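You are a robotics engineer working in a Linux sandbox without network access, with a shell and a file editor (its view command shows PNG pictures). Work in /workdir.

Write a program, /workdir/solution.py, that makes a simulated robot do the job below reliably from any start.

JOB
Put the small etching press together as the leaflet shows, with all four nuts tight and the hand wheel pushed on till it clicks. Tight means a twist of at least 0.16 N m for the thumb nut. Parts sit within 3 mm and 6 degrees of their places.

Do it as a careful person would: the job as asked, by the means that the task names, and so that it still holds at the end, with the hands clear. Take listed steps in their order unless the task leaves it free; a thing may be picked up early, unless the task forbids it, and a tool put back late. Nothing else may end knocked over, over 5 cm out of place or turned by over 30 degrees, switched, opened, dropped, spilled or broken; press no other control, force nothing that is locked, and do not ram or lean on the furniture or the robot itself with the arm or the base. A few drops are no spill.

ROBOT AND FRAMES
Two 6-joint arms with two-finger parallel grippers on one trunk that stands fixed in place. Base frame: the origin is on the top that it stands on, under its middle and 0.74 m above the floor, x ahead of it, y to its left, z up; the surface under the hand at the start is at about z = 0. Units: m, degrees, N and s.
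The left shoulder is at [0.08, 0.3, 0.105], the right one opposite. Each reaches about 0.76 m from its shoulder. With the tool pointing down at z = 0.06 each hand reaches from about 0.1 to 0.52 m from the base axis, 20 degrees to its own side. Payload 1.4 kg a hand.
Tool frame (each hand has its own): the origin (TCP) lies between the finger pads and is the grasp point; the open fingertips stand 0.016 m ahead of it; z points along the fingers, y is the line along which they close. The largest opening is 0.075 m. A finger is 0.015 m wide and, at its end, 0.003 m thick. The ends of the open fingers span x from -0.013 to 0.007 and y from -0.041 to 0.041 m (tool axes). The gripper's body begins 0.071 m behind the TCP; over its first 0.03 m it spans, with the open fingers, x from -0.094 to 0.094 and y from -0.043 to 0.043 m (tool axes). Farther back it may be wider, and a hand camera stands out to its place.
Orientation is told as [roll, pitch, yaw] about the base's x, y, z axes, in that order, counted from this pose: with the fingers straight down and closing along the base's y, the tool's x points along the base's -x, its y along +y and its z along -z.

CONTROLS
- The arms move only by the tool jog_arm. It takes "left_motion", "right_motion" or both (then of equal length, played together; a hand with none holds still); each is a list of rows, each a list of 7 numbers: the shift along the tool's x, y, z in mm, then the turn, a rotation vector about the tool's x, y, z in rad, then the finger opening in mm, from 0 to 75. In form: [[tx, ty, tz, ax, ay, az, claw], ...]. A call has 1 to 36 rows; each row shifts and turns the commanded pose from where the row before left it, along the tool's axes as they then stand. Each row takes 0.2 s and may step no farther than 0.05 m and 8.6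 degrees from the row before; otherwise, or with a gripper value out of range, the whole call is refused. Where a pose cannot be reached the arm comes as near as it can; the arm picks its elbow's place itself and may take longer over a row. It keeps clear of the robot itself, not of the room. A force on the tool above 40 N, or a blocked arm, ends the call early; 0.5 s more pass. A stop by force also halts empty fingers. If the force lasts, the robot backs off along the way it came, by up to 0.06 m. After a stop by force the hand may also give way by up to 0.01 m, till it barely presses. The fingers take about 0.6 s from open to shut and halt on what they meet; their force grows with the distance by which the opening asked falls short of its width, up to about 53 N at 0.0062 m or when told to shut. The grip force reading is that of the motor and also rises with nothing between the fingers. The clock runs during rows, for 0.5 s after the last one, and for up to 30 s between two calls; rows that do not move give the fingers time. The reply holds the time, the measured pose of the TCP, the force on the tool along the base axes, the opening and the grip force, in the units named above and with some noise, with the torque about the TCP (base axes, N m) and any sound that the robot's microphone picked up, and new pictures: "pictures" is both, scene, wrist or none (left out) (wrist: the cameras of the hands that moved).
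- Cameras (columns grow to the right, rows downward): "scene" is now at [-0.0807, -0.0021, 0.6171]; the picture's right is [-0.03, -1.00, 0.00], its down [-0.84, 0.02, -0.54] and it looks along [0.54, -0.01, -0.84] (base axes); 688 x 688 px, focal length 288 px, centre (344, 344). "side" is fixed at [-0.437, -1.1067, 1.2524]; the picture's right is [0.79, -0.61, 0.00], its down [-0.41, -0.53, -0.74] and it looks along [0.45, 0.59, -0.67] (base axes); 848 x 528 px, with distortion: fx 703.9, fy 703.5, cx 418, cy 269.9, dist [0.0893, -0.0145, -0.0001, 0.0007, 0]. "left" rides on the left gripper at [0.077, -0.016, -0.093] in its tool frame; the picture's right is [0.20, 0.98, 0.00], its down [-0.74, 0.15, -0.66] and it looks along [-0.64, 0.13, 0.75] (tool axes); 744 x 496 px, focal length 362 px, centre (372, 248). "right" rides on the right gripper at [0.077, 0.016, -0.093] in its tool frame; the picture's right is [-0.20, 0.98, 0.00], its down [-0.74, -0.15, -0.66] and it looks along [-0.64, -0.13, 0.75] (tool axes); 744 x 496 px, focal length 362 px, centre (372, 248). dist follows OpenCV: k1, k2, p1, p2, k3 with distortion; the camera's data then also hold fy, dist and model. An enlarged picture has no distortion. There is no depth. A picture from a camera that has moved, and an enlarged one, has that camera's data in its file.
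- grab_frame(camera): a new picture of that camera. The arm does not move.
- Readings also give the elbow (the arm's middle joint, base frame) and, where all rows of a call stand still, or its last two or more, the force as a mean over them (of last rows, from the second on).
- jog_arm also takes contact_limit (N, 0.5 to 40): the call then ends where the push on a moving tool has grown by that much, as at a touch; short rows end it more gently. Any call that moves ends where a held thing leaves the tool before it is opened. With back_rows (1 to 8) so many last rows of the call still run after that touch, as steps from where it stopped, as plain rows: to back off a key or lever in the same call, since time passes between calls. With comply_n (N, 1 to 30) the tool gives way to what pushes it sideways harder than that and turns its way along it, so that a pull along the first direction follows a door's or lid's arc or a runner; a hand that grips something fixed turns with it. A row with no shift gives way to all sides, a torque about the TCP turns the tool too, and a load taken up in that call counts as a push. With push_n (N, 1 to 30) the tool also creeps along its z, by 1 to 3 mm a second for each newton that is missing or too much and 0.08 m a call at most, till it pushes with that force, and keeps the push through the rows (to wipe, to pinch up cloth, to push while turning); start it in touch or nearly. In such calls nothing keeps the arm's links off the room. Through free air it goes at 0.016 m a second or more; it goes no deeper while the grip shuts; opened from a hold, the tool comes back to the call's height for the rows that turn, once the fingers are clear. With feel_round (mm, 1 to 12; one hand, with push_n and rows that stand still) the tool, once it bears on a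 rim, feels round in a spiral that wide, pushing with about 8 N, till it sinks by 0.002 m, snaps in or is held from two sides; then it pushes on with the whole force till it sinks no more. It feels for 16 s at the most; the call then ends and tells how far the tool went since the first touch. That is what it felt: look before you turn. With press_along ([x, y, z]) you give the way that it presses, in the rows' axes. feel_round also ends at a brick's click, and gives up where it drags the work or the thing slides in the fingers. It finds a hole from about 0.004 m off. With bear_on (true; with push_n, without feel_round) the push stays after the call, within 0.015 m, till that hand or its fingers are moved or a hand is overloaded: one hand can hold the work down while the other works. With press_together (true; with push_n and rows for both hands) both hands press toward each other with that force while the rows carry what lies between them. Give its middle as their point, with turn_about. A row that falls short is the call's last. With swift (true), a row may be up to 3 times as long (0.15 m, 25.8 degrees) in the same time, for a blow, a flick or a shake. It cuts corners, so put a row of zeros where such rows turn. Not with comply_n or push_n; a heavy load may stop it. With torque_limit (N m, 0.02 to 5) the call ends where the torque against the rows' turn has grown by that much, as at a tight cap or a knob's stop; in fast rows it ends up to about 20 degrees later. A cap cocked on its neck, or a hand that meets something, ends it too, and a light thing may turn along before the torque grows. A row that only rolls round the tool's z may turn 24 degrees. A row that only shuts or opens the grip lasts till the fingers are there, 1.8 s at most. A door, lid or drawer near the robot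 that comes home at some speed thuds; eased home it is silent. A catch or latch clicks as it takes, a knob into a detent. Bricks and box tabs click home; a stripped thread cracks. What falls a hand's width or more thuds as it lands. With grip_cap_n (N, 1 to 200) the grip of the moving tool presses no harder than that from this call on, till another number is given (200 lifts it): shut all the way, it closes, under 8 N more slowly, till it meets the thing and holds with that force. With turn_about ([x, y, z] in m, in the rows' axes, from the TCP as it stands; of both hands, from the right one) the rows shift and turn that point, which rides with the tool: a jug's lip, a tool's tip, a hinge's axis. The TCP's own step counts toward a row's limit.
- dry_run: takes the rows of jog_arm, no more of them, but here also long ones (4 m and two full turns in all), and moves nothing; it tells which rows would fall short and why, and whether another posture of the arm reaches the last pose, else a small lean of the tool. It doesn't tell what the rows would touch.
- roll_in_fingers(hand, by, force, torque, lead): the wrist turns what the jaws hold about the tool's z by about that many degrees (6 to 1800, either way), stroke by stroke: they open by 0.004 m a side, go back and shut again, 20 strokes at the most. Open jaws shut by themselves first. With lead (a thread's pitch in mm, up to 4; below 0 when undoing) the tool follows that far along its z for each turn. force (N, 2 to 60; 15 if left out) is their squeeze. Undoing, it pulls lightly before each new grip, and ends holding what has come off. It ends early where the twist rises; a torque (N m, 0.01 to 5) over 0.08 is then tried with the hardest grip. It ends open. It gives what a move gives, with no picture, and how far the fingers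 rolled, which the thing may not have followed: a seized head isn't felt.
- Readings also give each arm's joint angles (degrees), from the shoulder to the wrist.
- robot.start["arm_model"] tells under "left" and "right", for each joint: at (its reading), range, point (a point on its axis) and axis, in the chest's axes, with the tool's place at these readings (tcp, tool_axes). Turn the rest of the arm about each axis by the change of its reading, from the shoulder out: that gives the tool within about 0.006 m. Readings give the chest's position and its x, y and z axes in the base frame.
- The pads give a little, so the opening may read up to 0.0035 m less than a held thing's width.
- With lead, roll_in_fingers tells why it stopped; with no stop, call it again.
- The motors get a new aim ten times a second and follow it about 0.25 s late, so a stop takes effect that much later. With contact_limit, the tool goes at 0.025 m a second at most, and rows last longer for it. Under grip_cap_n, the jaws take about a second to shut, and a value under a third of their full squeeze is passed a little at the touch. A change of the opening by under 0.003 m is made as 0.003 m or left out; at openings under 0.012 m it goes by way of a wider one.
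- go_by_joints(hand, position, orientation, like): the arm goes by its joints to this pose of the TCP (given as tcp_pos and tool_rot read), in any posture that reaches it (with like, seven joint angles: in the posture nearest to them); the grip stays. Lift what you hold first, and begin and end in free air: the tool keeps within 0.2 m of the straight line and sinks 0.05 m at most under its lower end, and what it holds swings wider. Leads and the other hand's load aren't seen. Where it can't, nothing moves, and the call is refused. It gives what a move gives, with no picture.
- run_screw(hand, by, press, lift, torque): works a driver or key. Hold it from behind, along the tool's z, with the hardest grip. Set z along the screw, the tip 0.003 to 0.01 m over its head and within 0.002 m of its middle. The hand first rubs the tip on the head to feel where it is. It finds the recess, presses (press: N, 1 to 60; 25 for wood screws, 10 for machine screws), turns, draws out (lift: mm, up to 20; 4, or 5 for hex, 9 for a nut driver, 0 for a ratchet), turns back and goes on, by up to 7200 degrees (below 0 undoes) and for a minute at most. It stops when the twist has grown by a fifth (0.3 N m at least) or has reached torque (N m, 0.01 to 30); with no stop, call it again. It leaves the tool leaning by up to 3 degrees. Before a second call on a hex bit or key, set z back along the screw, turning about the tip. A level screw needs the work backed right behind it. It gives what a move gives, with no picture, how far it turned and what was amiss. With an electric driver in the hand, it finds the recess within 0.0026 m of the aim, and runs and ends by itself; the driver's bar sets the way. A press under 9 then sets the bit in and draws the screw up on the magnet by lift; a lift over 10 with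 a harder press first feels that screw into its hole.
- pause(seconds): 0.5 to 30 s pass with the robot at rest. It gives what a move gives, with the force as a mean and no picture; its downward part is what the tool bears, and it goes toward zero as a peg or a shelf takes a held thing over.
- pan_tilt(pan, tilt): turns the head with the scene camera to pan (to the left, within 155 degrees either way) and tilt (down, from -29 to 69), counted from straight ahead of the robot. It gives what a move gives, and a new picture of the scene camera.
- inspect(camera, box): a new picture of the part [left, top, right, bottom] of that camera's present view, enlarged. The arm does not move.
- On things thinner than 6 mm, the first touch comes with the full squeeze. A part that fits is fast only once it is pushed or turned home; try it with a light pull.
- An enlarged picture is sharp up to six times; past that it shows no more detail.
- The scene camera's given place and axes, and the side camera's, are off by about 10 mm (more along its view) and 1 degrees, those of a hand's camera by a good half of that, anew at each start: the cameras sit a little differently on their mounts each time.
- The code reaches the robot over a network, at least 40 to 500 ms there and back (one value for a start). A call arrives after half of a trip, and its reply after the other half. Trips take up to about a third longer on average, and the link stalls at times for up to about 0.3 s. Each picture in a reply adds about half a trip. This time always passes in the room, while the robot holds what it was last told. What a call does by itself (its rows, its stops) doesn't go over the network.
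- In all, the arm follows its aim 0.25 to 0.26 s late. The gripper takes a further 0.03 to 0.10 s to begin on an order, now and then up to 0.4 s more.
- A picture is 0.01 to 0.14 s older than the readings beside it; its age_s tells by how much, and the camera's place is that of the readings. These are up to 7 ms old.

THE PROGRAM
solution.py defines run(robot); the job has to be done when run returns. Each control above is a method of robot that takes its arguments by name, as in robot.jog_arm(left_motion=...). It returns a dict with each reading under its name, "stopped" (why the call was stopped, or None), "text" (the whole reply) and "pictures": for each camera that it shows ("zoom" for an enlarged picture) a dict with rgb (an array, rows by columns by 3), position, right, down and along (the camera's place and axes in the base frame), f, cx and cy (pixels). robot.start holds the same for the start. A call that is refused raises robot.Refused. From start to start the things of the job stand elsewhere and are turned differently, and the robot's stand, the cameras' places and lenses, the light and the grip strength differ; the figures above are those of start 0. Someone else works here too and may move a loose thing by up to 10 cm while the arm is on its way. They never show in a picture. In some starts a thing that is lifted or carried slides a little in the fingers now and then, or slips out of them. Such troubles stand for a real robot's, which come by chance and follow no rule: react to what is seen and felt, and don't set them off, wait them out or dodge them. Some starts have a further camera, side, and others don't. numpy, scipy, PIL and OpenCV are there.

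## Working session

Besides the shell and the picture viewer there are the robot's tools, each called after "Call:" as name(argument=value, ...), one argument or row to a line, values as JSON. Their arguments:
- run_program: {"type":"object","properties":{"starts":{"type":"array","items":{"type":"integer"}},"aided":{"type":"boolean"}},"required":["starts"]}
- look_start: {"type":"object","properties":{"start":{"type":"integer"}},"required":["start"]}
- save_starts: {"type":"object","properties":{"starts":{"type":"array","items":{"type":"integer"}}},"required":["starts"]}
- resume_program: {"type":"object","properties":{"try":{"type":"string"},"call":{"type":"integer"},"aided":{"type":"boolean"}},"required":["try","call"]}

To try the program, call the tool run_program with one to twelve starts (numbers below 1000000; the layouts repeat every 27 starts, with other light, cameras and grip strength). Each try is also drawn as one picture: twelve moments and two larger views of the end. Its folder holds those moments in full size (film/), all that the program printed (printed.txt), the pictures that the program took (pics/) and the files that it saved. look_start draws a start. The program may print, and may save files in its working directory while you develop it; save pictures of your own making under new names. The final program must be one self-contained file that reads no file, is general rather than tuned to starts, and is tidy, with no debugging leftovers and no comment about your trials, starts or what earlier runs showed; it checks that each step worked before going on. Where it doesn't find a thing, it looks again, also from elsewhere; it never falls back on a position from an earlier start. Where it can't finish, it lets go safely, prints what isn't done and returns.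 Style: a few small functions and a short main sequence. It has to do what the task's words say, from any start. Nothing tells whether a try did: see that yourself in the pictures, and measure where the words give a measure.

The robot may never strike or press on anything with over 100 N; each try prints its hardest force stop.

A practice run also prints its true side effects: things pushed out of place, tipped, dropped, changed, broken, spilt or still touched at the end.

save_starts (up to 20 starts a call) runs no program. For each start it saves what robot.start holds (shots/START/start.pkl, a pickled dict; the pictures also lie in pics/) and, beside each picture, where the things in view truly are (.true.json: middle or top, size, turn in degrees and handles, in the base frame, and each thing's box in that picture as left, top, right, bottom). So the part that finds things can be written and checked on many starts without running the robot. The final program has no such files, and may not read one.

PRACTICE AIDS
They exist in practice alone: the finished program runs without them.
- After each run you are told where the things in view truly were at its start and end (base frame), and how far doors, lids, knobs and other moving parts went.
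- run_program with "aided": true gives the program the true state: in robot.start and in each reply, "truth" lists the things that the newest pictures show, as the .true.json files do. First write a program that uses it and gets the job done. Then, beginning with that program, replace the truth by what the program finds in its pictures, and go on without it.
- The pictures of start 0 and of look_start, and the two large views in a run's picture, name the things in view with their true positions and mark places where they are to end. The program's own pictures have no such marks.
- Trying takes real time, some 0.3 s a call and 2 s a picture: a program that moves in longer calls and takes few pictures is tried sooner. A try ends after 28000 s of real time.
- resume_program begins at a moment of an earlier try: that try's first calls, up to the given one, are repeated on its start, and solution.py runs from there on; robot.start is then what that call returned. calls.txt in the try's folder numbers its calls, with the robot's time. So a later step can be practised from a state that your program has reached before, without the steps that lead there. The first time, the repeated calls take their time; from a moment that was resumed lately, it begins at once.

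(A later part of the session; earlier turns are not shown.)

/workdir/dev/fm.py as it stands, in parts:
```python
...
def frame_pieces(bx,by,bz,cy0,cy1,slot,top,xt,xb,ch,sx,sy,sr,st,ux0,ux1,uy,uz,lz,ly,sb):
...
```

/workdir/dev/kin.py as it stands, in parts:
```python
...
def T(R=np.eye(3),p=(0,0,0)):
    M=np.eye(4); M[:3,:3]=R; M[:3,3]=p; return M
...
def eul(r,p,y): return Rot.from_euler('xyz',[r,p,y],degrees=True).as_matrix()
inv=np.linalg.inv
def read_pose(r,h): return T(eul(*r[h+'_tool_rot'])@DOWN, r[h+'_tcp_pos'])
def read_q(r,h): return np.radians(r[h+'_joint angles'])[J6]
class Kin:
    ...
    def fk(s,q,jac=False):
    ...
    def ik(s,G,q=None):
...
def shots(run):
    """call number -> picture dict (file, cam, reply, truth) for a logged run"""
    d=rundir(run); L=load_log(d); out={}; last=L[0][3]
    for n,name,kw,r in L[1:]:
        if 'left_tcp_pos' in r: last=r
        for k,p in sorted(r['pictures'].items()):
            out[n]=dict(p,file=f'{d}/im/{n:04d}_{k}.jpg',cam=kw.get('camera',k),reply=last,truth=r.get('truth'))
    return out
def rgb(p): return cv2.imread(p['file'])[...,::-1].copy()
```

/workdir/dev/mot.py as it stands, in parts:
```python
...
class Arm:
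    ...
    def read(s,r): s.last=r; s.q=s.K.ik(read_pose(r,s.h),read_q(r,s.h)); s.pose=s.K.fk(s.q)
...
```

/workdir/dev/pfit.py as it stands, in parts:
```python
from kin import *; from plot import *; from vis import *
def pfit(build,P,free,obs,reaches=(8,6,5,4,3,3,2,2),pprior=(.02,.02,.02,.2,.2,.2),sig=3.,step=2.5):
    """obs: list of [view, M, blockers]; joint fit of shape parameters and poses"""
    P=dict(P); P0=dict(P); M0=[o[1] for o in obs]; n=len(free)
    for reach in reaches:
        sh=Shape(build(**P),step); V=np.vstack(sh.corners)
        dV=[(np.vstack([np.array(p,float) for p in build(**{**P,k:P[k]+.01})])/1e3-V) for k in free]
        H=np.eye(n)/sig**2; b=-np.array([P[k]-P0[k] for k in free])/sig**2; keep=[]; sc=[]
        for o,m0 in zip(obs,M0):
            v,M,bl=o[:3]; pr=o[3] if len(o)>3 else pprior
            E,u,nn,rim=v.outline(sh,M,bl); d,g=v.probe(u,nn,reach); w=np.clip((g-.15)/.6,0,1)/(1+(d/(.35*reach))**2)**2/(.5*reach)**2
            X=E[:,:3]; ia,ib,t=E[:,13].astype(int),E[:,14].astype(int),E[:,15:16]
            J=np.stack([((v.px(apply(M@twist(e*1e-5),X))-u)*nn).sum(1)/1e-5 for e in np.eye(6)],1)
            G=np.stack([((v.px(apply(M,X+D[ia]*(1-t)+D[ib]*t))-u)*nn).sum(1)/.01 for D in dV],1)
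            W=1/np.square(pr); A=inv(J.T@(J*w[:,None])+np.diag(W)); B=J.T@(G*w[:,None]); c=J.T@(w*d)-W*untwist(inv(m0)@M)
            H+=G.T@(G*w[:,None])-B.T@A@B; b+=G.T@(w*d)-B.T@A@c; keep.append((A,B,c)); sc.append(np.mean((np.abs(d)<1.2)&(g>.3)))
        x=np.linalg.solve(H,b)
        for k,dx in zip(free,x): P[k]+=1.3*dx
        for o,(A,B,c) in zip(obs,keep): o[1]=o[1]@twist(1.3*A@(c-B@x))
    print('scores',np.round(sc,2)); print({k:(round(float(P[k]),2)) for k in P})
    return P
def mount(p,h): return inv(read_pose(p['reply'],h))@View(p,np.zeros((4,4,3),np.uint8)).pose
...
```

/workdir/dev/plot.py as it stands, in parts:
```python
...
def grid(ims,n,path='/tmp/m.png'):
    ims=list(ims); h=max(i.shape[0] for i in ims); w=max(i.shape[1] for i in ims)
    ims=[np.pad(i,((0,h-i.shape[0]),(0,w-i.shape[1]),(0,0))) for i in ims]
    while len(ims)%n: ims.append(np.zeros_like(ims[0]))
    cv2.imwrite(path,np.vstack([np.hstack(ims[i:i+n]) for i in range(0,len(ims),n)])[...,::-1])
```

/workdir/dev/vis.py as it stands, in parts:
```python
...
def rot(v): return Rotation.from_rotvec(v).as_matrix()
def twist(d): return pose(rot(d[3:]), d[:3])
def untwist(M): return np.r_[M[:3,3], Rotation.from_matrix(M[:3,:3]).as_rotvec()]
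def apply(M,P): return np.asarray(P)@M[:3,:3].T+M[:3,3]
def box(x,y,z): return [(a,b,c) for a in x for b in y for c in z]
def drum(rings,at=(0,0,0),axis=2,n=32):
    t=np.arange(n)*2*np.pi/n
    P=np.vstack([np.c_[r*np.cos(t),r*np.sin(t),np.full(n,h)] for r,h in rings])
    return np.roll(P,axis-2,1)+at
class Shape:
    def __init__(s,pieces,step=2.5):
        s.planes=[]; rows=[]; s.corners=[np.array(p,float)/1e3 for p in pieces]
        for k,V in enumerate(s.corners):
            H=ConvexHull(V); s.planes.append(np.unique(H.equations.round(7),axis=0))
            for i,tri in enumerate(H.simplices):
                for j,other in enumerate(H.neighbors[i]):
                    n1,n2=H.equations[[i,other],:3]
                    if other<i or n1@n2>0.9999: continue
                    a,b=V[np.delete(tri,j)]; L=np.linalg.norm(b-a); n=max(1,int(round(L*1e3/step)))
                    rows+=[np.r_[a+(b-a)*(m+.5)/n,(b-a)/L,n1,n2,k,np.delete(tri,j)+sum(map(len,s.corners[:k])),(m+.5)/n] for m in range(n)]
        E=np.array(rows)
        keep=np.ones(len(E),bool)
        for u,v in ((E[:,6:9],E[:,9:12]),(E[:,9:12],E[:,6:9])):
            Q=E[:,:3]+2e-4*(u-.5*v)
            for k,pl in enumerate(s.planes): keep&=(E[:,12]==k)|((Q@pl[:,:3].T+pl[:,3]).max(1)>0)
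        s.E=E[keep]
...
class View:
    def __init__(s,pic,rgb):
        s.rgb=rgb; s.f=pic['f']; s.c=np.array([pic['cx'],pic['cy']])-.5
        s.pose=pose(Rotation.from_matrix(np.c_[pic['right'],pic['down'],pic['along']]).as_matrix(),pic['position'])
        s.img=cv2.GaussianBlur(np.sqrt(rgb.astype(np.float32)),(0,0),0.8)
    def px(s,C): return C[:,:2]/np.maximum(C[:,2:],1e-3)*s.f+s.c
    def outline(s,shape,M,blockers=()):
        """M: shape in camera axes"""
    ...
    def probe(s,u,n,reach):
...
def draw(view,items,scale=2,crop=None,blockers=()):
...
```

```bash
cd /workdir/dev && cat > f3.py <<'EOF'
from pfit import *
def finger(xf0,xf1,xb0,xb1,xb2,t0,t1,t2,z0,z1,z2,g2,y0):
    a=box((xb0,xf0),(y0,t0),(z0,)); b=box((xb1,xf1),(y0,t1),(z1,)); c=box((xb2,xf1),(g2,t2),(z2,))
    return [a+b,b+c]
GP=dict(xf0=4,xf1=4.7,xb0=-8,xb1=-22,xb2=-45,t0=1.5,t1=6.5,t2=22,z0=14,z1=-15,z2=-54,g2=2,y0=0.)
def both(w,**P): return [[(x,s*(w+y),z) for x,y,z in pc] for s in (1,-1) for pc in finger(**P)]
obs=[];names=[]
for s in range(14):
    st=pickle.load(open(f'/workdir/shots/{s}/start.pkl','rb'))
    for h in ('left','right'):
        p=dict(st['pictures'][h],reply=st); v=View(p,p['rgb']); sh=Shape(both(37.6,**GP),1.5)
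        M0=inv(mount(p,h)); M=fit(v,sh,M0,(),(25,18,12,8,6,4),(.004,.004,.004,.008,.008,.008))[0]
        obs.append([v,M,(),(.004,.004,.004,.008,.008,.008)]); names.append((s,h,M0))
for rnd in range(3):
    GP=pfit(lambda **P:both(37.6,**P),GP,[k for k in GP if k!='y0'],obs,(6,4,3,3,2) if rnd==0 else (3,2,2),step=1.5)
    D=np.array([untwist(inv(m[2])@o[1]) for m,o in zip(names,obs)]); mean=np.median(D,0)
    print((mean*1e3).round(1),(D.std(0)*1e3).round(1))
    for k in GP:
        if k[0]=='x': GP[k]+=mean[0]*1e3
        if k[0]=='z': GP[k]+=mean[2]*1e3
    for o in obs: o[1]=o[1]@T(p=[-mean[0],0,-mean[2]])
print((D*1e3).round(1)[:12]); print({k:round(float(v),2) for k,v in GP.items()})
sh=Shape(both(37.6,**GP),1.5)
grid([draw(obs[i][0],[(sh,obs[i][1])],1.6,10) for i in (0,1,6,9)],2)
EOF
python3 f3.py | grep -v scores
```

```text
{'xf0': 3.27, 'xf1': 4.7, 'xb0': -3.24, 'xb1': -23.6, 'xb2': -45.84, 't0': 2.07, 't1': 6.33, 't2': 22.13, 'z0': 14.43, 'z1': -15.27, 'z2': -53.97, 'g2': 1.99, 'y0': 0.0}
[ 0.8 -0.3 -0.4  1.2 -1.6 -1.7] [2.5 1.5 1.6 7.2 9.  7.3]
{'xf0': 4.0, 'xf1': 5.47, 'xb0': -1.18, 'xb1': -23.17, 'xb2': -45.23, 't0': 2.1, 't1': 6.3, 't2': 22.16, 'z0': 14.12, 'z1': -15.55, 'z2': -54.34, 'g2': 2.0, 'y0': 0.0}
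[-0.  -0.4 -0.   1.7 -2.3 -0.4] [ 2.5  1.5  1.6  7.5 10.3  9. ]
{'xf0': 3.94, 'xf1': 5.47, 'xb0': -0.84, 'xb1': -23.29, 'xb2': -45.35, 't0': 2.14, 't1': 6.27, 't2': 22.18, 'z0': 14.15, 'z1': -15.51, 'z2': -54.35, 'g2': 2.01, 'y0': 0.0}
[ 0.1 -0.4  0.   1.7 -1.5 -0.2] [ 2.5  1.5  1.6  7.8 11.   9.9]
[[  2.3   1.8  -2.4  -9.   -8.1  12.4]
 [ -4.6  -0.4   3.8   2.  -17.1   7.4]
 [ -0.5  -2.1   2.4   2.6  -4.  -12.2]
 [  1.1  -0.4   2.   -0.7 -11.4   5.1]
 [  2.1   1.8  -0.5   4.7   7.9   2.1]
 [ -1.9   1.4  -0.9   8.7  13.4   3.1]
 [ -2.1  -0.6   0.   -0.5   8.2  -9.4]
 [  1.    2.   -0.   -9.8  13.8  13.7]
 [  0.7   0.8  -0.5  -1.8  -0.7   5.6]
 [ -3.8  -0.4   1.8  -9.1   4.5 -10.4]
 [  0.4  -3.   -0.6 -12.4  -6.9  13. ]
 [  2.3  -3.1   0.    2.9  -3.8  -7.5]]
{'xf0': 4.0, 'xf1': 5.52, 'xb0': -0.78, 'xb1': -23.23, 'xb2': -45.29, 't0': 2.14, 't1': 6.27, 't2': 22.18, 'z0': 14.16, 'z1': -15.5, 'z2': -54.34, 'g2': 2.01, 'y0': 0.0}
```

View /tmp/m.png

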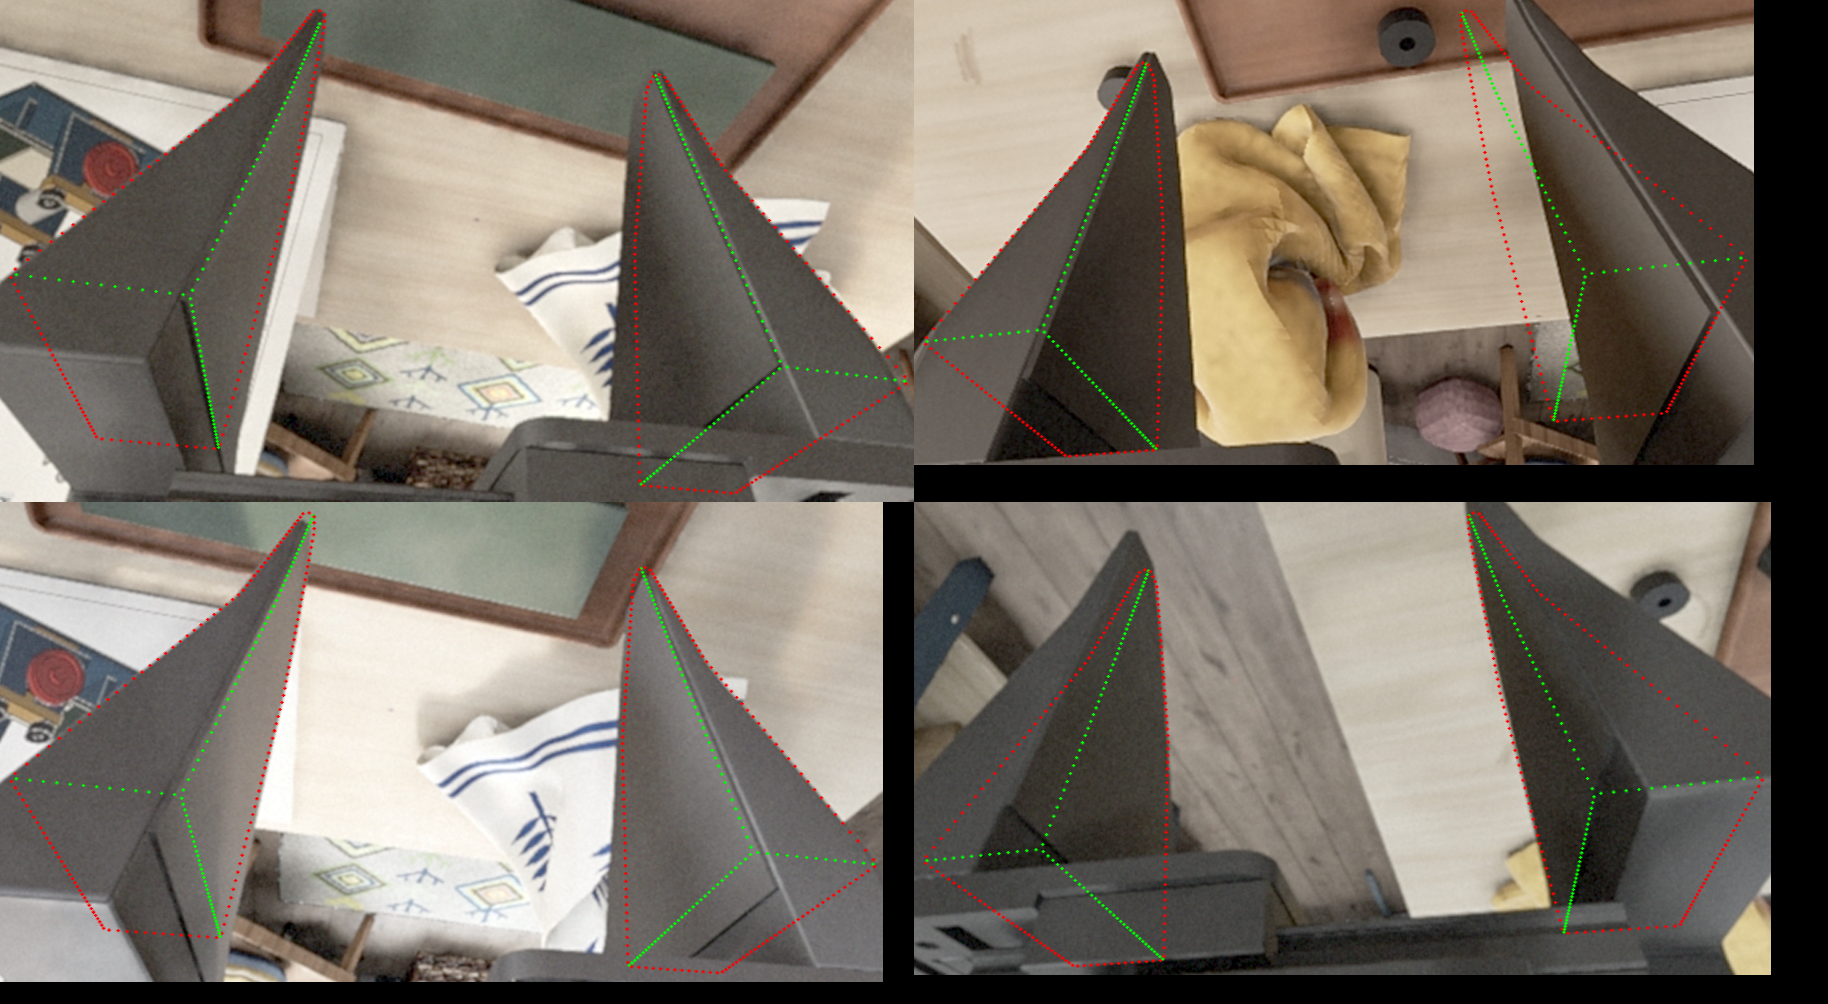

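```bash
cd /workdir/dev && python3 - <<'EOF'
s=open('vis.py').read()
s=s.replace("def __init__(s,pieces,step=2.5):\n        s.planes=[]; rows=[]; s.corners=[np.array(p,float)/1e3 for p in pieces]","def __init__(s,pieces,step=2.5,plain=()):\n        s.planes=[]; rows=[]; s.corners=[np.array(p,float)/1e3 for p in [*pieces,*plain]]")
s=s.replace("if other<i or n1@n2>0.9999: continue","if other<i or n1@n2>0.9999 or k>=len(pieces): continue")
s+='''
def nearest_edges(view):
    if not hasattr(view,'near'):
        gx,gy=(cv2.Sobel(view.img,-1,a,1-a)*100/8 for a in (1,0))
        on=cv2.Canny(gx.astype(np.int16),gy.astype(np.int16),12,24,L2gradient=True)>0
        angle=.5*np.arctan2(2*(gx*gy).sum(2),(gx*gx-gy*gy).sum(2)); view.near=[]
        for a in np.arange(12)*np.pi/12:
            m=on&(np.abs(np.sin(angle-a))<.3); m[0,0]=True
            label=cv2.distanceTransformWithLabels((~m).astype(np.uint8),cv2.DIST_L2,5,labelType=cv2.DIST_LABEL_PIXEL)[1]
            view.near.append(np.argwhere(m)[:,::-1].astype(np.int16)[label-1])
        view.near=np.array(view.near)
    return view.near
def slopes(view,M,P,n,basis):
    u=view.px(apply(M,P))
    return np.stack([((view.px(apply(M@twist(b*1e-3),P))-u)*n).sum(1)*1e3 for b in basis],1)
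def search(view,shape,M,basis,blockers=(),tries=400):
    E,u,n,rim=view.outline(shape,M,blockers); k=np.arange(len(E))[::len(E)//200+1]
    P,n=E[k,:3],n[k]; J=slopes(view,M,P,n,basis); weight=np.where(rim[k],1,.4); weight*=12/weight.sum()
    near=nearest_edges(view); way=(np.arctan2(n[:,1],n[:,0])*12/np.pi).round().astype(int)%12
    Z=np.random.default_rng(0).normal(size=(tries,len(basis)))*1.3; Z[0]=0; top=np.array(near.shape[2:0:-1])-1
    for i,scale in enumerate((12,9,7,5,4,4,3,3,2,2,1.5)):
        D=Z@basis; A=M[:3,:3]@rot(D[:,3:])
        C=P@A.transpose(0,2,1)+apply(M,D[:,:3])[:,None]; U=C[...,:2]/np.maximum(C[...,2:],1e-3)*view.f+view.c
        I=np.clip(U.round().astype(int),0,top); gap=near[way,I[...,1],I[...,0]]-U
        close=1/(1+(gap**2).sum(2)/scale**2); score=close@weight-.02*(Z**2).sum(1)
        w=close**2*weight*4/scale**2
        H=(w@(J[:,:,None]*J[:,None]).reshape(len(P),-1)).reshape(len(Z),len(basis),-1)+np.eye(len(basis))*.3
        Z=Z+np.linalg.solve(H,((w*(gap*n).sum(2))@J-.1*Z)[...,None])[...,0]
        Z=Z[np.argsort(-score)[:max(20,len(Z)*3//4)]]
    return Z[0]
def match(view,shape,M,basis,blockers=(),tries=400):
    z=search(view,shape,M,basis,blockers,tries); M=M@twist(z@basis)
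    for reach in (5,4,3,2,2):
        E,u,n,rim=view.outline(shape,M,blockers)
        d,g=view.probe(u,n,reach); J=slopes(view,M,E[:,:3],n,basis); dz=np.zeros(len(basis))
        for it in range(4):
            r=d-J@dz; w=np.clip((g-.15)/.6,0,1)/(1+(r/(.35*reach))**2)**2/(.6*reach)**2
            dz=np.linalg.solve(J.T@(J*w[:,None])+np.eye(len(z)),J.T@(w*d)-z)
        z=z+dz; M=M@twist(dz@basis)
    return M,float(np.mean(((np.abs(r)<1.2)&(g>.25))[rim]))
def loose(M,shift,turn):
    """twists of a shape at M (camera axes) that stand for shifts and turns of the camera"""
    W=inv(M); return np.array([untwist(W@twist(e*1e-3)@M)*1e3 for e in np.diag([shift]*3+[np.radians(turn)]*3)])
'''
open('vis.py','w').write(s)
s=open('pfit.py').read()
s=s.replace("pprior=(.02,.02,.02,.2,.2,.2),sig=3.,step=2.5)","pprior=(.02,.02,.02,.2,.2,.2),sig=3.,step=2.5,plain=lambda **P:())").replace("sh=Shape(build(**P),step); V=np.vstack(sh.corners)","sh=Shape(build(**P),step,plain(**P)); V=np.vstack([np.array(p,float) for p in build(**P)])/1e3")
open('pfit.py','w').write(s)
EOF
cat > f3.py <<'EOF'
from pfit import *; import time
def finger(xf0,xf1,xb0,xb1,xb2,t0,t1,t2,z0,z1,z2,g2,y0):
    a=box((xb0,xf0),(y0,t0),(z0,)); b=box((xb1,xf1),(y0,t1),(z1,)); c=box((xb2,xf1),(g2,t2),(z2,))
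    return [a+b,b+c]
GP=dict(xf0=4,xf1=5,xb0=-8,xb1=-25,xb2=-50,t0=2.1,t1=6.3,t2=22.2,z0=14,z1=-15.5,z2=-54,g2=2,y0=0.)
def both(w,**P): return [[(x,s*(w+y),z) for x,y,z in pc] for s in (1,-1) for pc in finger(**P)]
def plain(w,**P): return [box((-55,P['xf1']+.1),(s*(w+P['g2']-.1),s*(w+P['t2']+.1)),(P['z2'],-66)) for s in (1,-1)]+[box((-90,-20),(-70,70),(-62,-100))]
if __name__=='__main__':
  obs=[];names=[]
  for s in range(14):
    st=pickle.load(open(f'/workdir/shots/{s}/start.pkl','rb'))
    for h in ('left','right'):
        p=dict(st['pictures'][h],reply=st); v=View(p,p['rgb']); obs.append([v,None,(),(.1,.1,.1,.02,.02,.02)]); names.append((s,h,inv(mount(p,h))))
  for rnd in range(3):
    sh=Shape(both(37.6,**GP),1.5,plain(37.6,**GP)); t=time.time(); sc=[]
    for o,m in zip(obs,names): o[1],c=match(o[0],sh,m[2],loose(m[2],.004,.6)); sc.append(c)
    print(np.round(sc,2),time.time()-t)
    GP=pfit(lambda **P:both(37.6,**P),GP,[k for k in GP if k!='y0'],obs,(6,4,3,3,2) if rnd==0 else (3,2,2),step=1.5,plain=lambda **P:plain(37.6,**P))
    D=np.array([untwist(inv(m[2])@o[1]) for m,o in zip(names,obs)]); mean=np.mean(D,0)
    print((mean*1e3).round(1),(D.std(0)*1e3).round(1))
    for k in GP:
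        if k[0]=='x': GP[k]+=mean[0]*1e3
        if k[0]=='z': GP[k]+=mean[2]*1e3
    for o in obs: o[1]=o[1]@T(p=[-mean[0],0,-mean[2]])
  print({k:round(float(v),2) for k,v in GP.items()})
  sh=Shape(both(37.6,**GP),1.5,plain(37.6,**GP))
  grid([draw(obs[i][0],[(sh,obs[i][1])],1.4,10) for i in np.argsort(sc)[[0,1,2,20]]],2)
EOF
python3 f3.py | grep -v scores
```

```text
[0.66 0.55 0.58 0.59 0.52 0.56 0.65 0.63 0.64 0.59 0.58 0.66 0.61 0.57 0.59 0.65 0.53 0.54 0.6  0.54 0.59 0.63 0.59 0.54 0.56 0.56 0.68 0.55] 12.161746740341187
{'xf0': 6.23, 'xf1': 7.89, 'xb0': -5.73, 'xb1': -26.7, 'xb2': -55.74, 't0': 2.77, 't1': 6.39, 't2': 19.66, 'z0': 11.06, 'z1': -17.21, 'z2': -49.34, 'g2': 2.09, 'y0': 0.0}
[-0.7 -0.8  4.1  0.2 -2.2 -0.8] [3.9 3.6 6.  7.1 6.6 5.7]
[0.9  0.97 0.98 0.96 0.87 0.94 0.91 0.97 0.96 0.9  0.98 0.97 0.99 0.96 0.98 0.95 0.98 0.95 0.98 0.96 0.97 0.9  0.96 0.96 0.97 0.94 0.93 0.88] 1.5794994831085205
{'xf0': 5.41, 'xf1': 7.05, 'xb0': -6.64, 'xb1': -27.55, 'xb2': -55.98, 't0': 2.77, 't1': 6.4, 't2': 19.35, 'z0': 14.94, 'z1': -13.35, 'z2': -44.69, 'g2': 2.05, 'y0': 0.0}
[ 0.1 -0.8  0.2  0.2 -2.2 -0.7] [3.9 3.6 6.  7.2 6.6 5.8]
[0.91 0.98 0.98 0.95 0.85 0.94 0.91 0.99 0.96 0.91 0.98 0.96 0.99 0.96 0.99 0.94 0.98 0.96 0.98 0.96 0.99 0.89 0.97 0.97 0.97 0.96 0.92 0.87] 1.702509880065918
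{'xf0': 5.51, 'xf1': 7.15, 'xb0': -6.54, 'xb1': -27.46, 'xb2': -55.81, 't0': 2.76, 't1': 6.4, 't2': 19.32, 'z0': 15.16, 'z1': -13.13, 'z2': -44.4, 'g2': 2.05, 'y0': 0.0}
[ 0.  -0.8  0.   0.2 -2.3 -0.7] [3.9 3.6 6.  7.2 6.6 5.8]
{'xf0': 5.52, 'xf1': 7.17, 'xb0': -6.53, 'xb1': -27.44, 'xb2': -55.8, 't0': 2.76, 't1': 6.4, 't2': 19.32, 'z0': 15.18, 'z1': -13.11, 'z2': -44.38, 'g2': 2.05, 'y0': 0.0}
```

View /tmp/m.png

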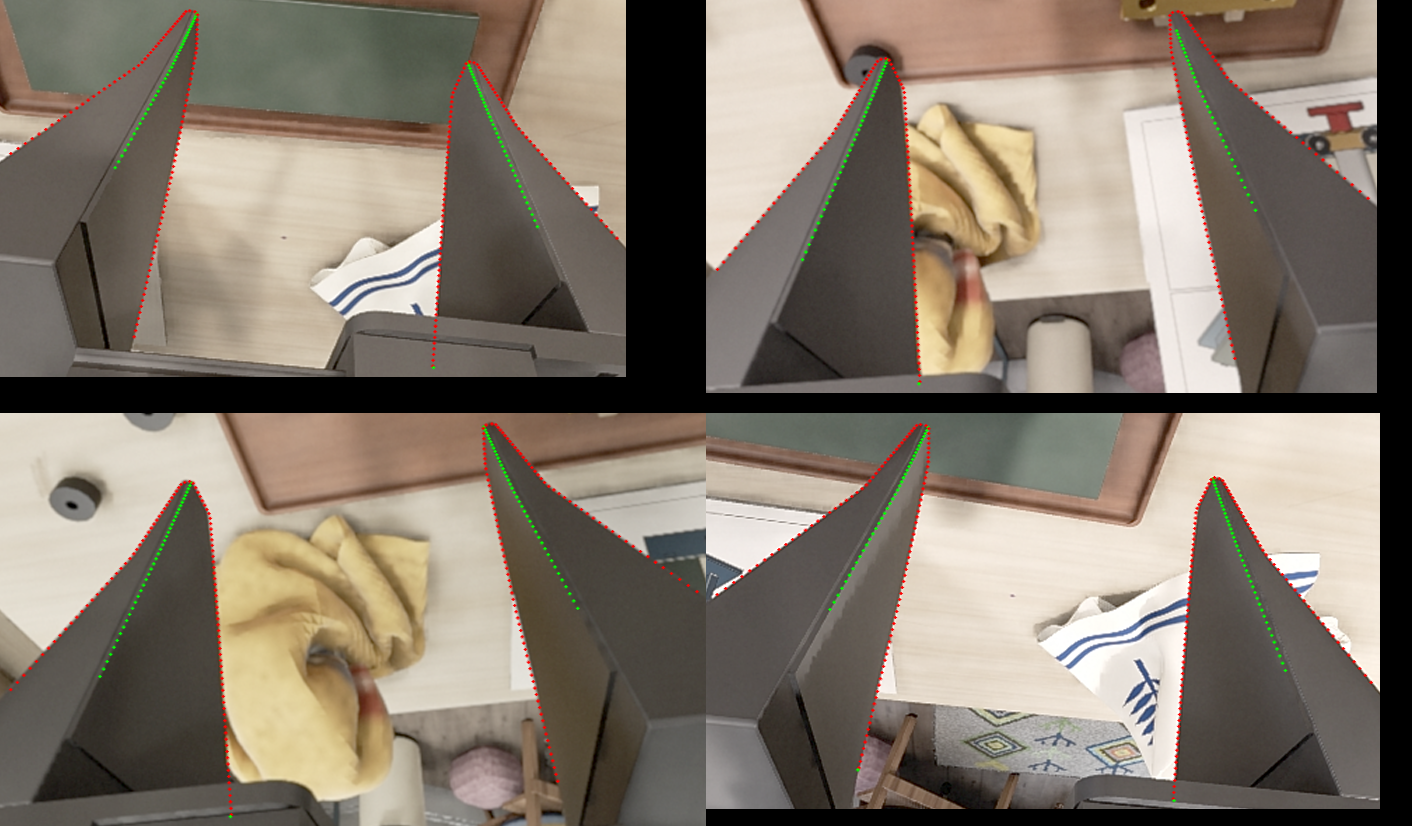

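```bash
cd /workdir
cd dev && cat > f4.py <<'EOF'
from pfit import *; import f3
GP=dict(xf0=5.5,xf1=7.2,xb0=-6.5,xb1=-27.4,xb2=-55.8,t0=2.76,t1=6.4,t2=19.3,z0=15.5,z1=-12.8,z2=-44.1,g2=2.05,y0=0.)
def hand(w): return Shape(f3.both(w,**GP),1.5,f3.plain(w,**GP))
def fingers(p,v,cache={}):
    h=p['cam']
    if h not in cache:
        q=shots(6)[3 if h=='left' else 15]; M=inv(mount(q,h)); cache[h]=match(View(q,rgb(q)),hand(37.6),M,loose(M,.004,.6))[0]
    return [(hand(p['reply'][h+'_width']*500),cache[h])]
def roller(r,hb,ch,rs,e1,e0,rc,c0,c1,long=False):
    P=[drum([(r-ch,-hb),(r,-hb+ch),(r,hb-ch),(r-ch,hb)],axis=1),drum([(rs,hb),(rs,e1-1),(rs-1,e1)],axis=1,n=16),drum([(rs,-hb),(rs,-e0+1),(rs-1,-e0)],axis=1,n=16)]
    return P+([drum([(rc,-c0),(rc,-c1)],axis=1,n=16)] if long else [])
def bar(hx,hy,h,tx,ty,tz): return [box((-hx,hx),(-hy,hy),(0,h)),box((-tx,tx),(-ty,ty),(-tz,0))]
def nut(r,ch,h,z0,r0): return [drum([(r,z0),(r,h-ch),(r-ch,h)]),drum([(r0,0),(r0,z0)])]
def wheel(r,ch,z0,z1,rh,rb,h): return [drum([(r-ch,z0),(r,z0+ch),(r,z1-ch),(r-ch,z1)]),drum([(rh,0),(rh,z0)]),drum([(rb,z1),(rb,h)])]
if __name__=='__main__':
  S=shots(6); Z=dict(position=[-0.0807,-0.0021,0.6171],right=[-0.0257,-0.9997,0],down=[-0.8398,0.0216,-0.5424],along=[0.5422,-0.014,-0.8401],f=1653.5,cy=452.9,cam='scene')
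  S['L']=dict(Z,cx=1054.9,file='/workdir/runs/001_start0/z_ltray.png'); S['R']=dict(Z,cx=-149.1,file='/workdir/runs/001_start0/z_rtray.png')
  RP=dict(r=14,hb=33,ch=1.5,rs=5,e1=51,e0=51,rc=7.5,c0=50,c1=53); ims=[]
  for name,build,P,free,items in (
    ('low',roller,RP,['r','hb','ch','rs'],[(n,T(eul(0,0,-93),[.325,.25,.019])) for n in ('L',3,5,7)]),
    ('top',lambda **P:roller(**P,long=True),dict(RP,e0=70),['hb','ch','rs','e1','e0','rc','c0','c1'],[(n,T(eul(0,0,-93),[.3295,.3245,.019])) for n in ('L',3,5,7)]),
    ('bar',bar,dict(hx=37,hy=8,h=10,tx=5,ty=6,tz=9),['hy','h','tx','ty'],[(n,T(eul(0,0,-90),[.375,-.17,.016])) for n in ('R',25,27,29,30)]),
    ('nut',nut,dict(r=11.5,ch=.3,h=14,z0=3,r0=7),['r','z0','ch'],[('R',T(p=[.466,-.269,.005])),(15,T(p=[.355,-.453,0])),(15,T(p=[.475,-.396,0])),(18,T(p=[.355,-.453,0]))]),
    ('wheel',wheel,dict(r=28,ch=1.5,z0=18,z1=28,rh=10,rb=8,h=29),['ch','z0','z1','rh','rb'],[(n,T(p=[.259,-.312,.005])) for n in ('R',18,20,21)])):
    obs=[]; sh=Shape(build(**P),1.5)
    for n,W in items:
        v=View(S[n],rgb(S[n])); bl=fingers(S[n],v) if n not in('L','R') else []; M=inv(v.pose)@W
        M,c=match(v,sh,M,loose(M,.008,2 if bl else .8),bl,1500); obs.append([v,M,bl,(.01,.01,.01,.03,.03,.03)])
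    print(name); P=pfit(build,P,free,obs,(5,4,4,3,3,2,2),step=1.5); sh=Shape(build(**P),1.5)
    for o in obs[:4]:
        u=o[0].outline(sh,o[1])[1]; ims.append(draw(o[0],[(sh,o[1])],min(420/np.ptp(u[:,0]),230/np.ptp(u[:,1]),7),20,o[2]))
  grid(ims,4)
EOF
python3 f4.py
```

```text
low
scores [0.83 0.82 0.73 0.87]
{'r': 13.88, 'hb': 33.9, 'ch': 1.49, 'rs': 4.95, 'e1': 51.0, 'e0': 51.0, 'rc': 7.5, 'c0': 50.0, 'c1': 53.0}
top
scores [0.68 0.67 0.71 0.76]
{'r': 14.0, 'hb': 33.39, 'ch': 1.45, 'rs': 4.97, 'e1': 50.39, 'e0': 71.08, 'rc': 7.47, 'c0': 50.71, 'c1': 53.53}
bar
scores [0.97 0.98 0.95 0.36 0.24]
{'hx': 37.0, 'hy': 7.95, 'h': 9.64, 'tx': 4.88, 'ty': 5.7, 'tz': 9.0}
nut
scores [1.   1.   0.98 0.96]
{'r': 11.26, 'ch': -0.02, 'h': 14.0, 'z0': 4.11, 'r0': 7.0}
wheel
scores [0.9  0.88 0.91 0.9 ]
{'r': 28.0, 'ch': 2.05, 'z0': 17.04, 'z1': 28.16, 'rh': 10.0, 'rb': 7.8, 'h': 29.0}
```

View /tmp/m.png

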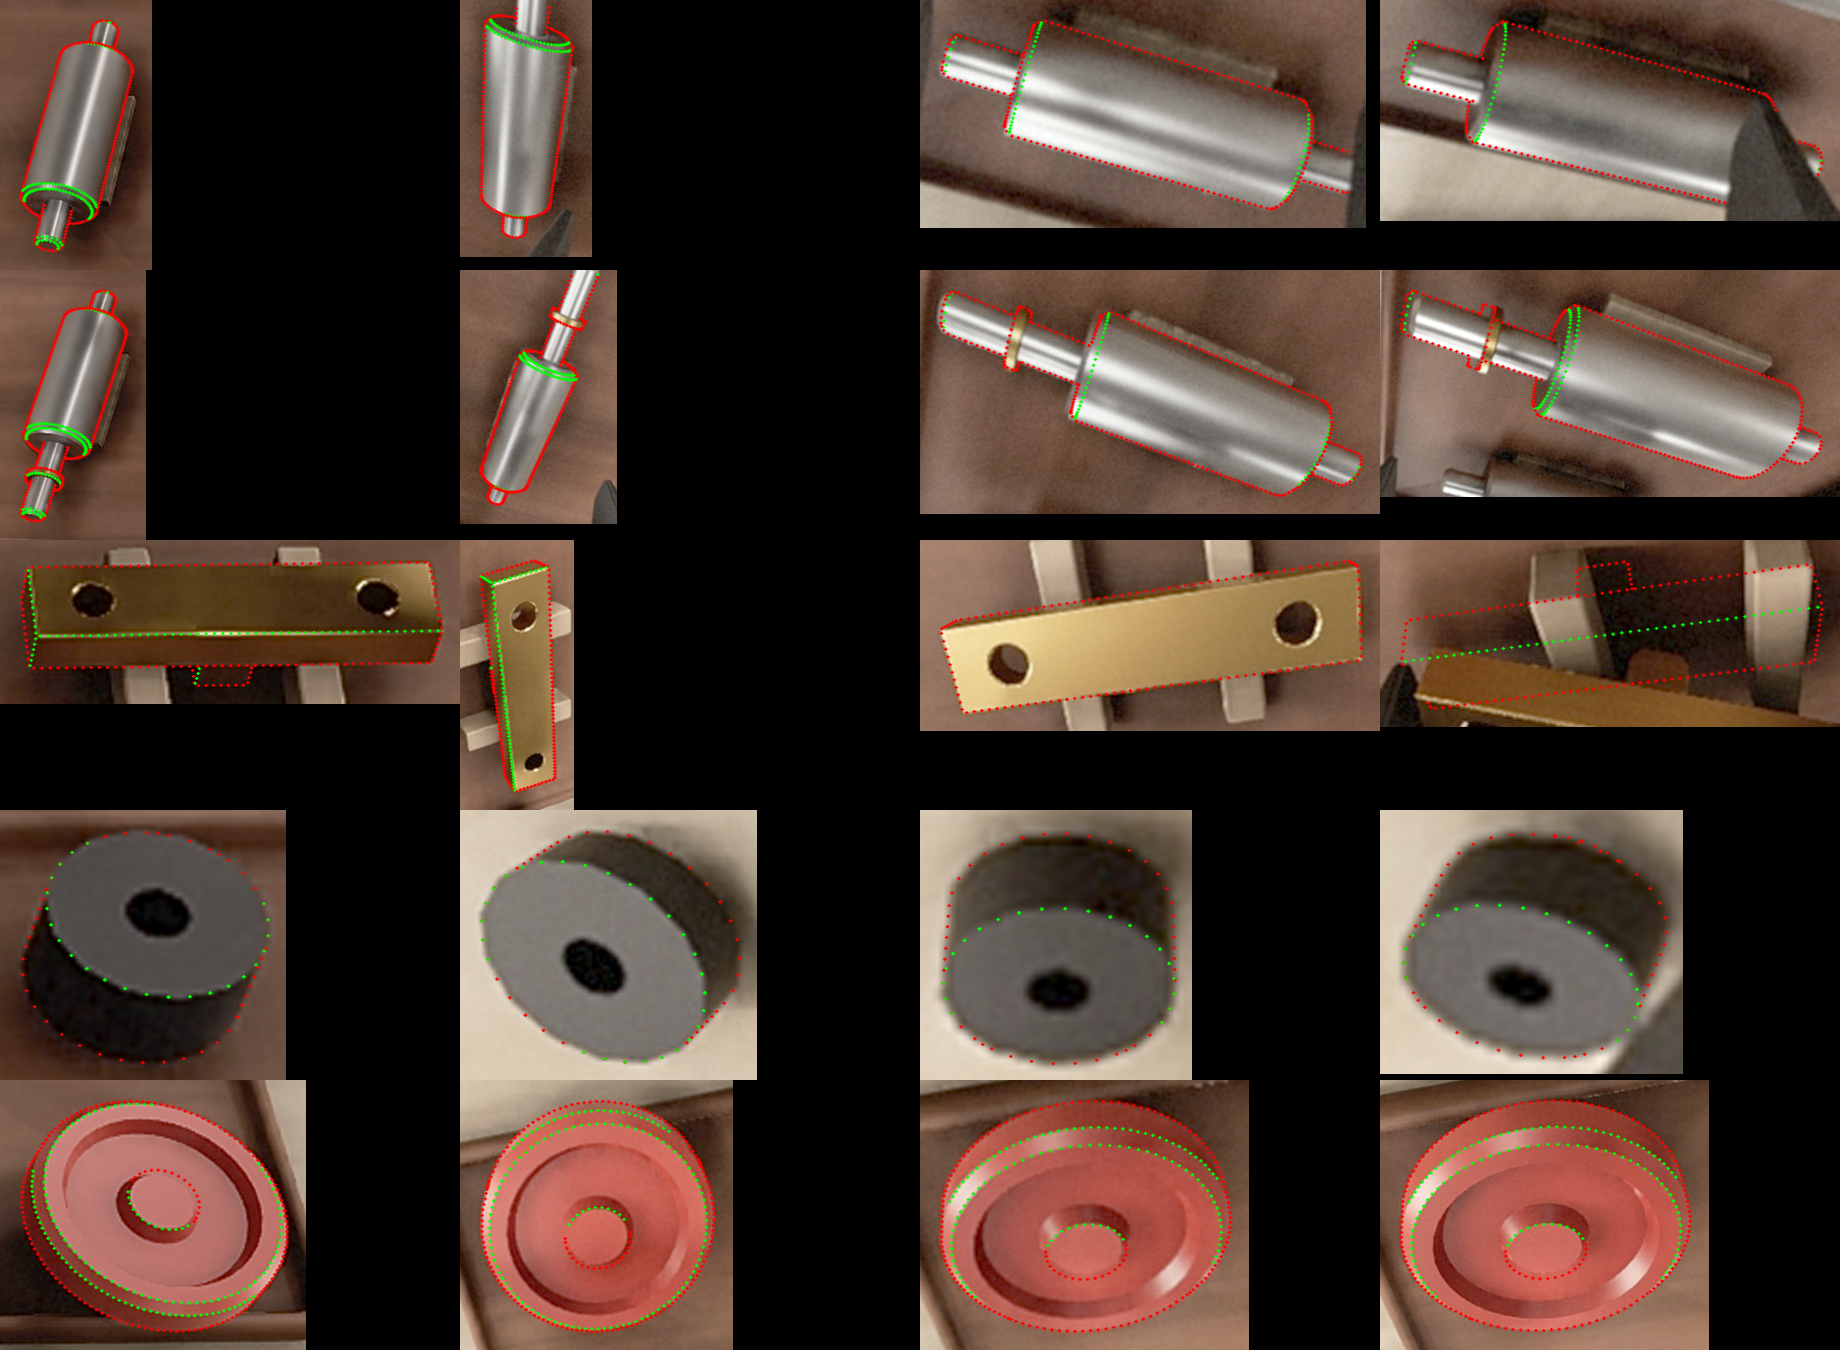

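```bash
cd /workdir
cd dev && cat > c1.py <<'EOF'
from pfit import *; from fm import *; import f4
from scipy.optimize import least_squares
P,keys,Ms=pickle.load(open('f2.pkl','rb')); F=Shape(frame_pieces(**P)); W=T(eul(0,0,-142),[0.338,0.038,0])
st=pickle.load(open('/workdir/shots/0/start.pkl','rb'))
for h,run,ns in (('left',6,(65,67,69,71,73,75,77,79)),('right',7,(26,28,30,32,34,36,38,40,51))):
    S=shots(run); K=Kin(st,h); D=[]
    for n in ns:
        p=S[n]; v=View(p,rgb(p)); bl=f4.fingers(p,v); M=inv(v.pose)@W
        M,c=match(v,F,M,loose(M,.008,2.5),bl,1500); tool=W@inv(M)@bl[0][1]; q=K.ik(read_pose(p['reply'],h),read_q(p['reply'],h)); D.append((q,tool,c))
    def res(x,raw=False):
        E=np.array([untwist(inv(T(p=x[6:9]*.2)@K.fk(q+x[:6])@twist(x[9:]*.1))@t) for q,t,c in D])
        return E if raw else np.r_[(E/[.001,.001,.001,.004,.004,.004]).ravel(),x/.04]
    x=least_squares(res,np.zeros(15),loss='soft_l1').x; print(h,np.degrees(x[:6]).round(2),(x[6:9]*200).round(1),(x[9:]*100).round(1))
    for e,(q,t,c) in zip(res(x,True),D): print((e[:3]*1e3).round(1),np.degrees(e[3:]).round(2),round(c,2),np.degrees(q).round())
EOF
python3 c1.py
```

```text
left [ 0.39  0.05  0.45  0.06 -0.78  3.55] [3.9 4.  0.9] [-0.2  0.9 -0.1 -3.3  1.2 -0.4]
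[ 2.5  1.2 -3. ] [0.55 0.36 0.26] 0.77 [44. 13. 85. 81. 89. -2.]
[-0.8 -0.9  0.1] [-0.11  0.06 -1.02] 0.74 [48. 14. 83. 82. 89. 46.]
[-1.  -0.8 -0.3] [-0.17 -0.01  1.72] 0.74 [ 39.  19.  76.  84.  89. -49.]
[0.6 0.4 0.5] [-0.11  0.23 -0.17] 0.7 [44. 23. 73. 82. 89. -9.]
[-0.7 -0.5  2.1] [-0.24 -0.17  0.13] 0.83 [44. 16. 77. 70. 89. -2.]
[ 0.3  0.1 -0.2] [ 0.02  0.07 -0.43] 0.82 [42. 20. 75. 82. 91. 77.]
[ 0.6  0.1 -0.6] [ 0.35 -0.68  1.78] 0.79 [ 41.  -7. 109.  59.  87.  -9.]
[-0.4  0.5  0.4] [-0.07 -0.06 -0.41] 0.79 [ 45.  -5. 114.  69.  89.   4.]
right [-0.03  0.16  0.23  1.24  1.91 -0.31] [1.  5.4 0.5] [ 0.  -1.8  1.4  4.   3.5  0. ]
[-1.3  1.4 -0.3] [ 0.5  -0.29 -0.09] 0.82 [51. 17. 79. 83. 90.  6.]
[ 0.3 -1.4 -1.5] [-0.23  0.14  0.2 ] 0.81 [58. 20. 75. 82. 92. 47.]
[-1.2  0.4 -0.1] [ 0.43 -0.26 -0.29] 0.78 [ 43.  22.  72.  85.  90. -46.]
[0.6 0.1 1.5] [0.12 0.23 0.18] 0.9 [51. 23. 70. 74. 90.  1.]
[-0.3 -1.   0.9] [-0.02 -0.02  0.2 ] 0.85 [52. 25. 68. 66. 97. 20.]
[-0.3  0.9  0.1] [ 0.05 -0.03 -0.29] 0.86 [ 45.  30.  62.  83.  79. -64.]
[ 0.1 -0.8  0.3] [-0.06  0.4   0.14] 0.62 [ 53.   8.  96.  77.  90. -47.]
[ 0.4  0.1 -0.9] [-0.03  0.08  0.02] 0.76 [52.  5. 98. 76. 90. 62.]
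[ 1.9 -0.   0.1] [-0.14 -0.01 -0.17] 0.68 [ 60.  24.  93.  62.  90. -68.]
```

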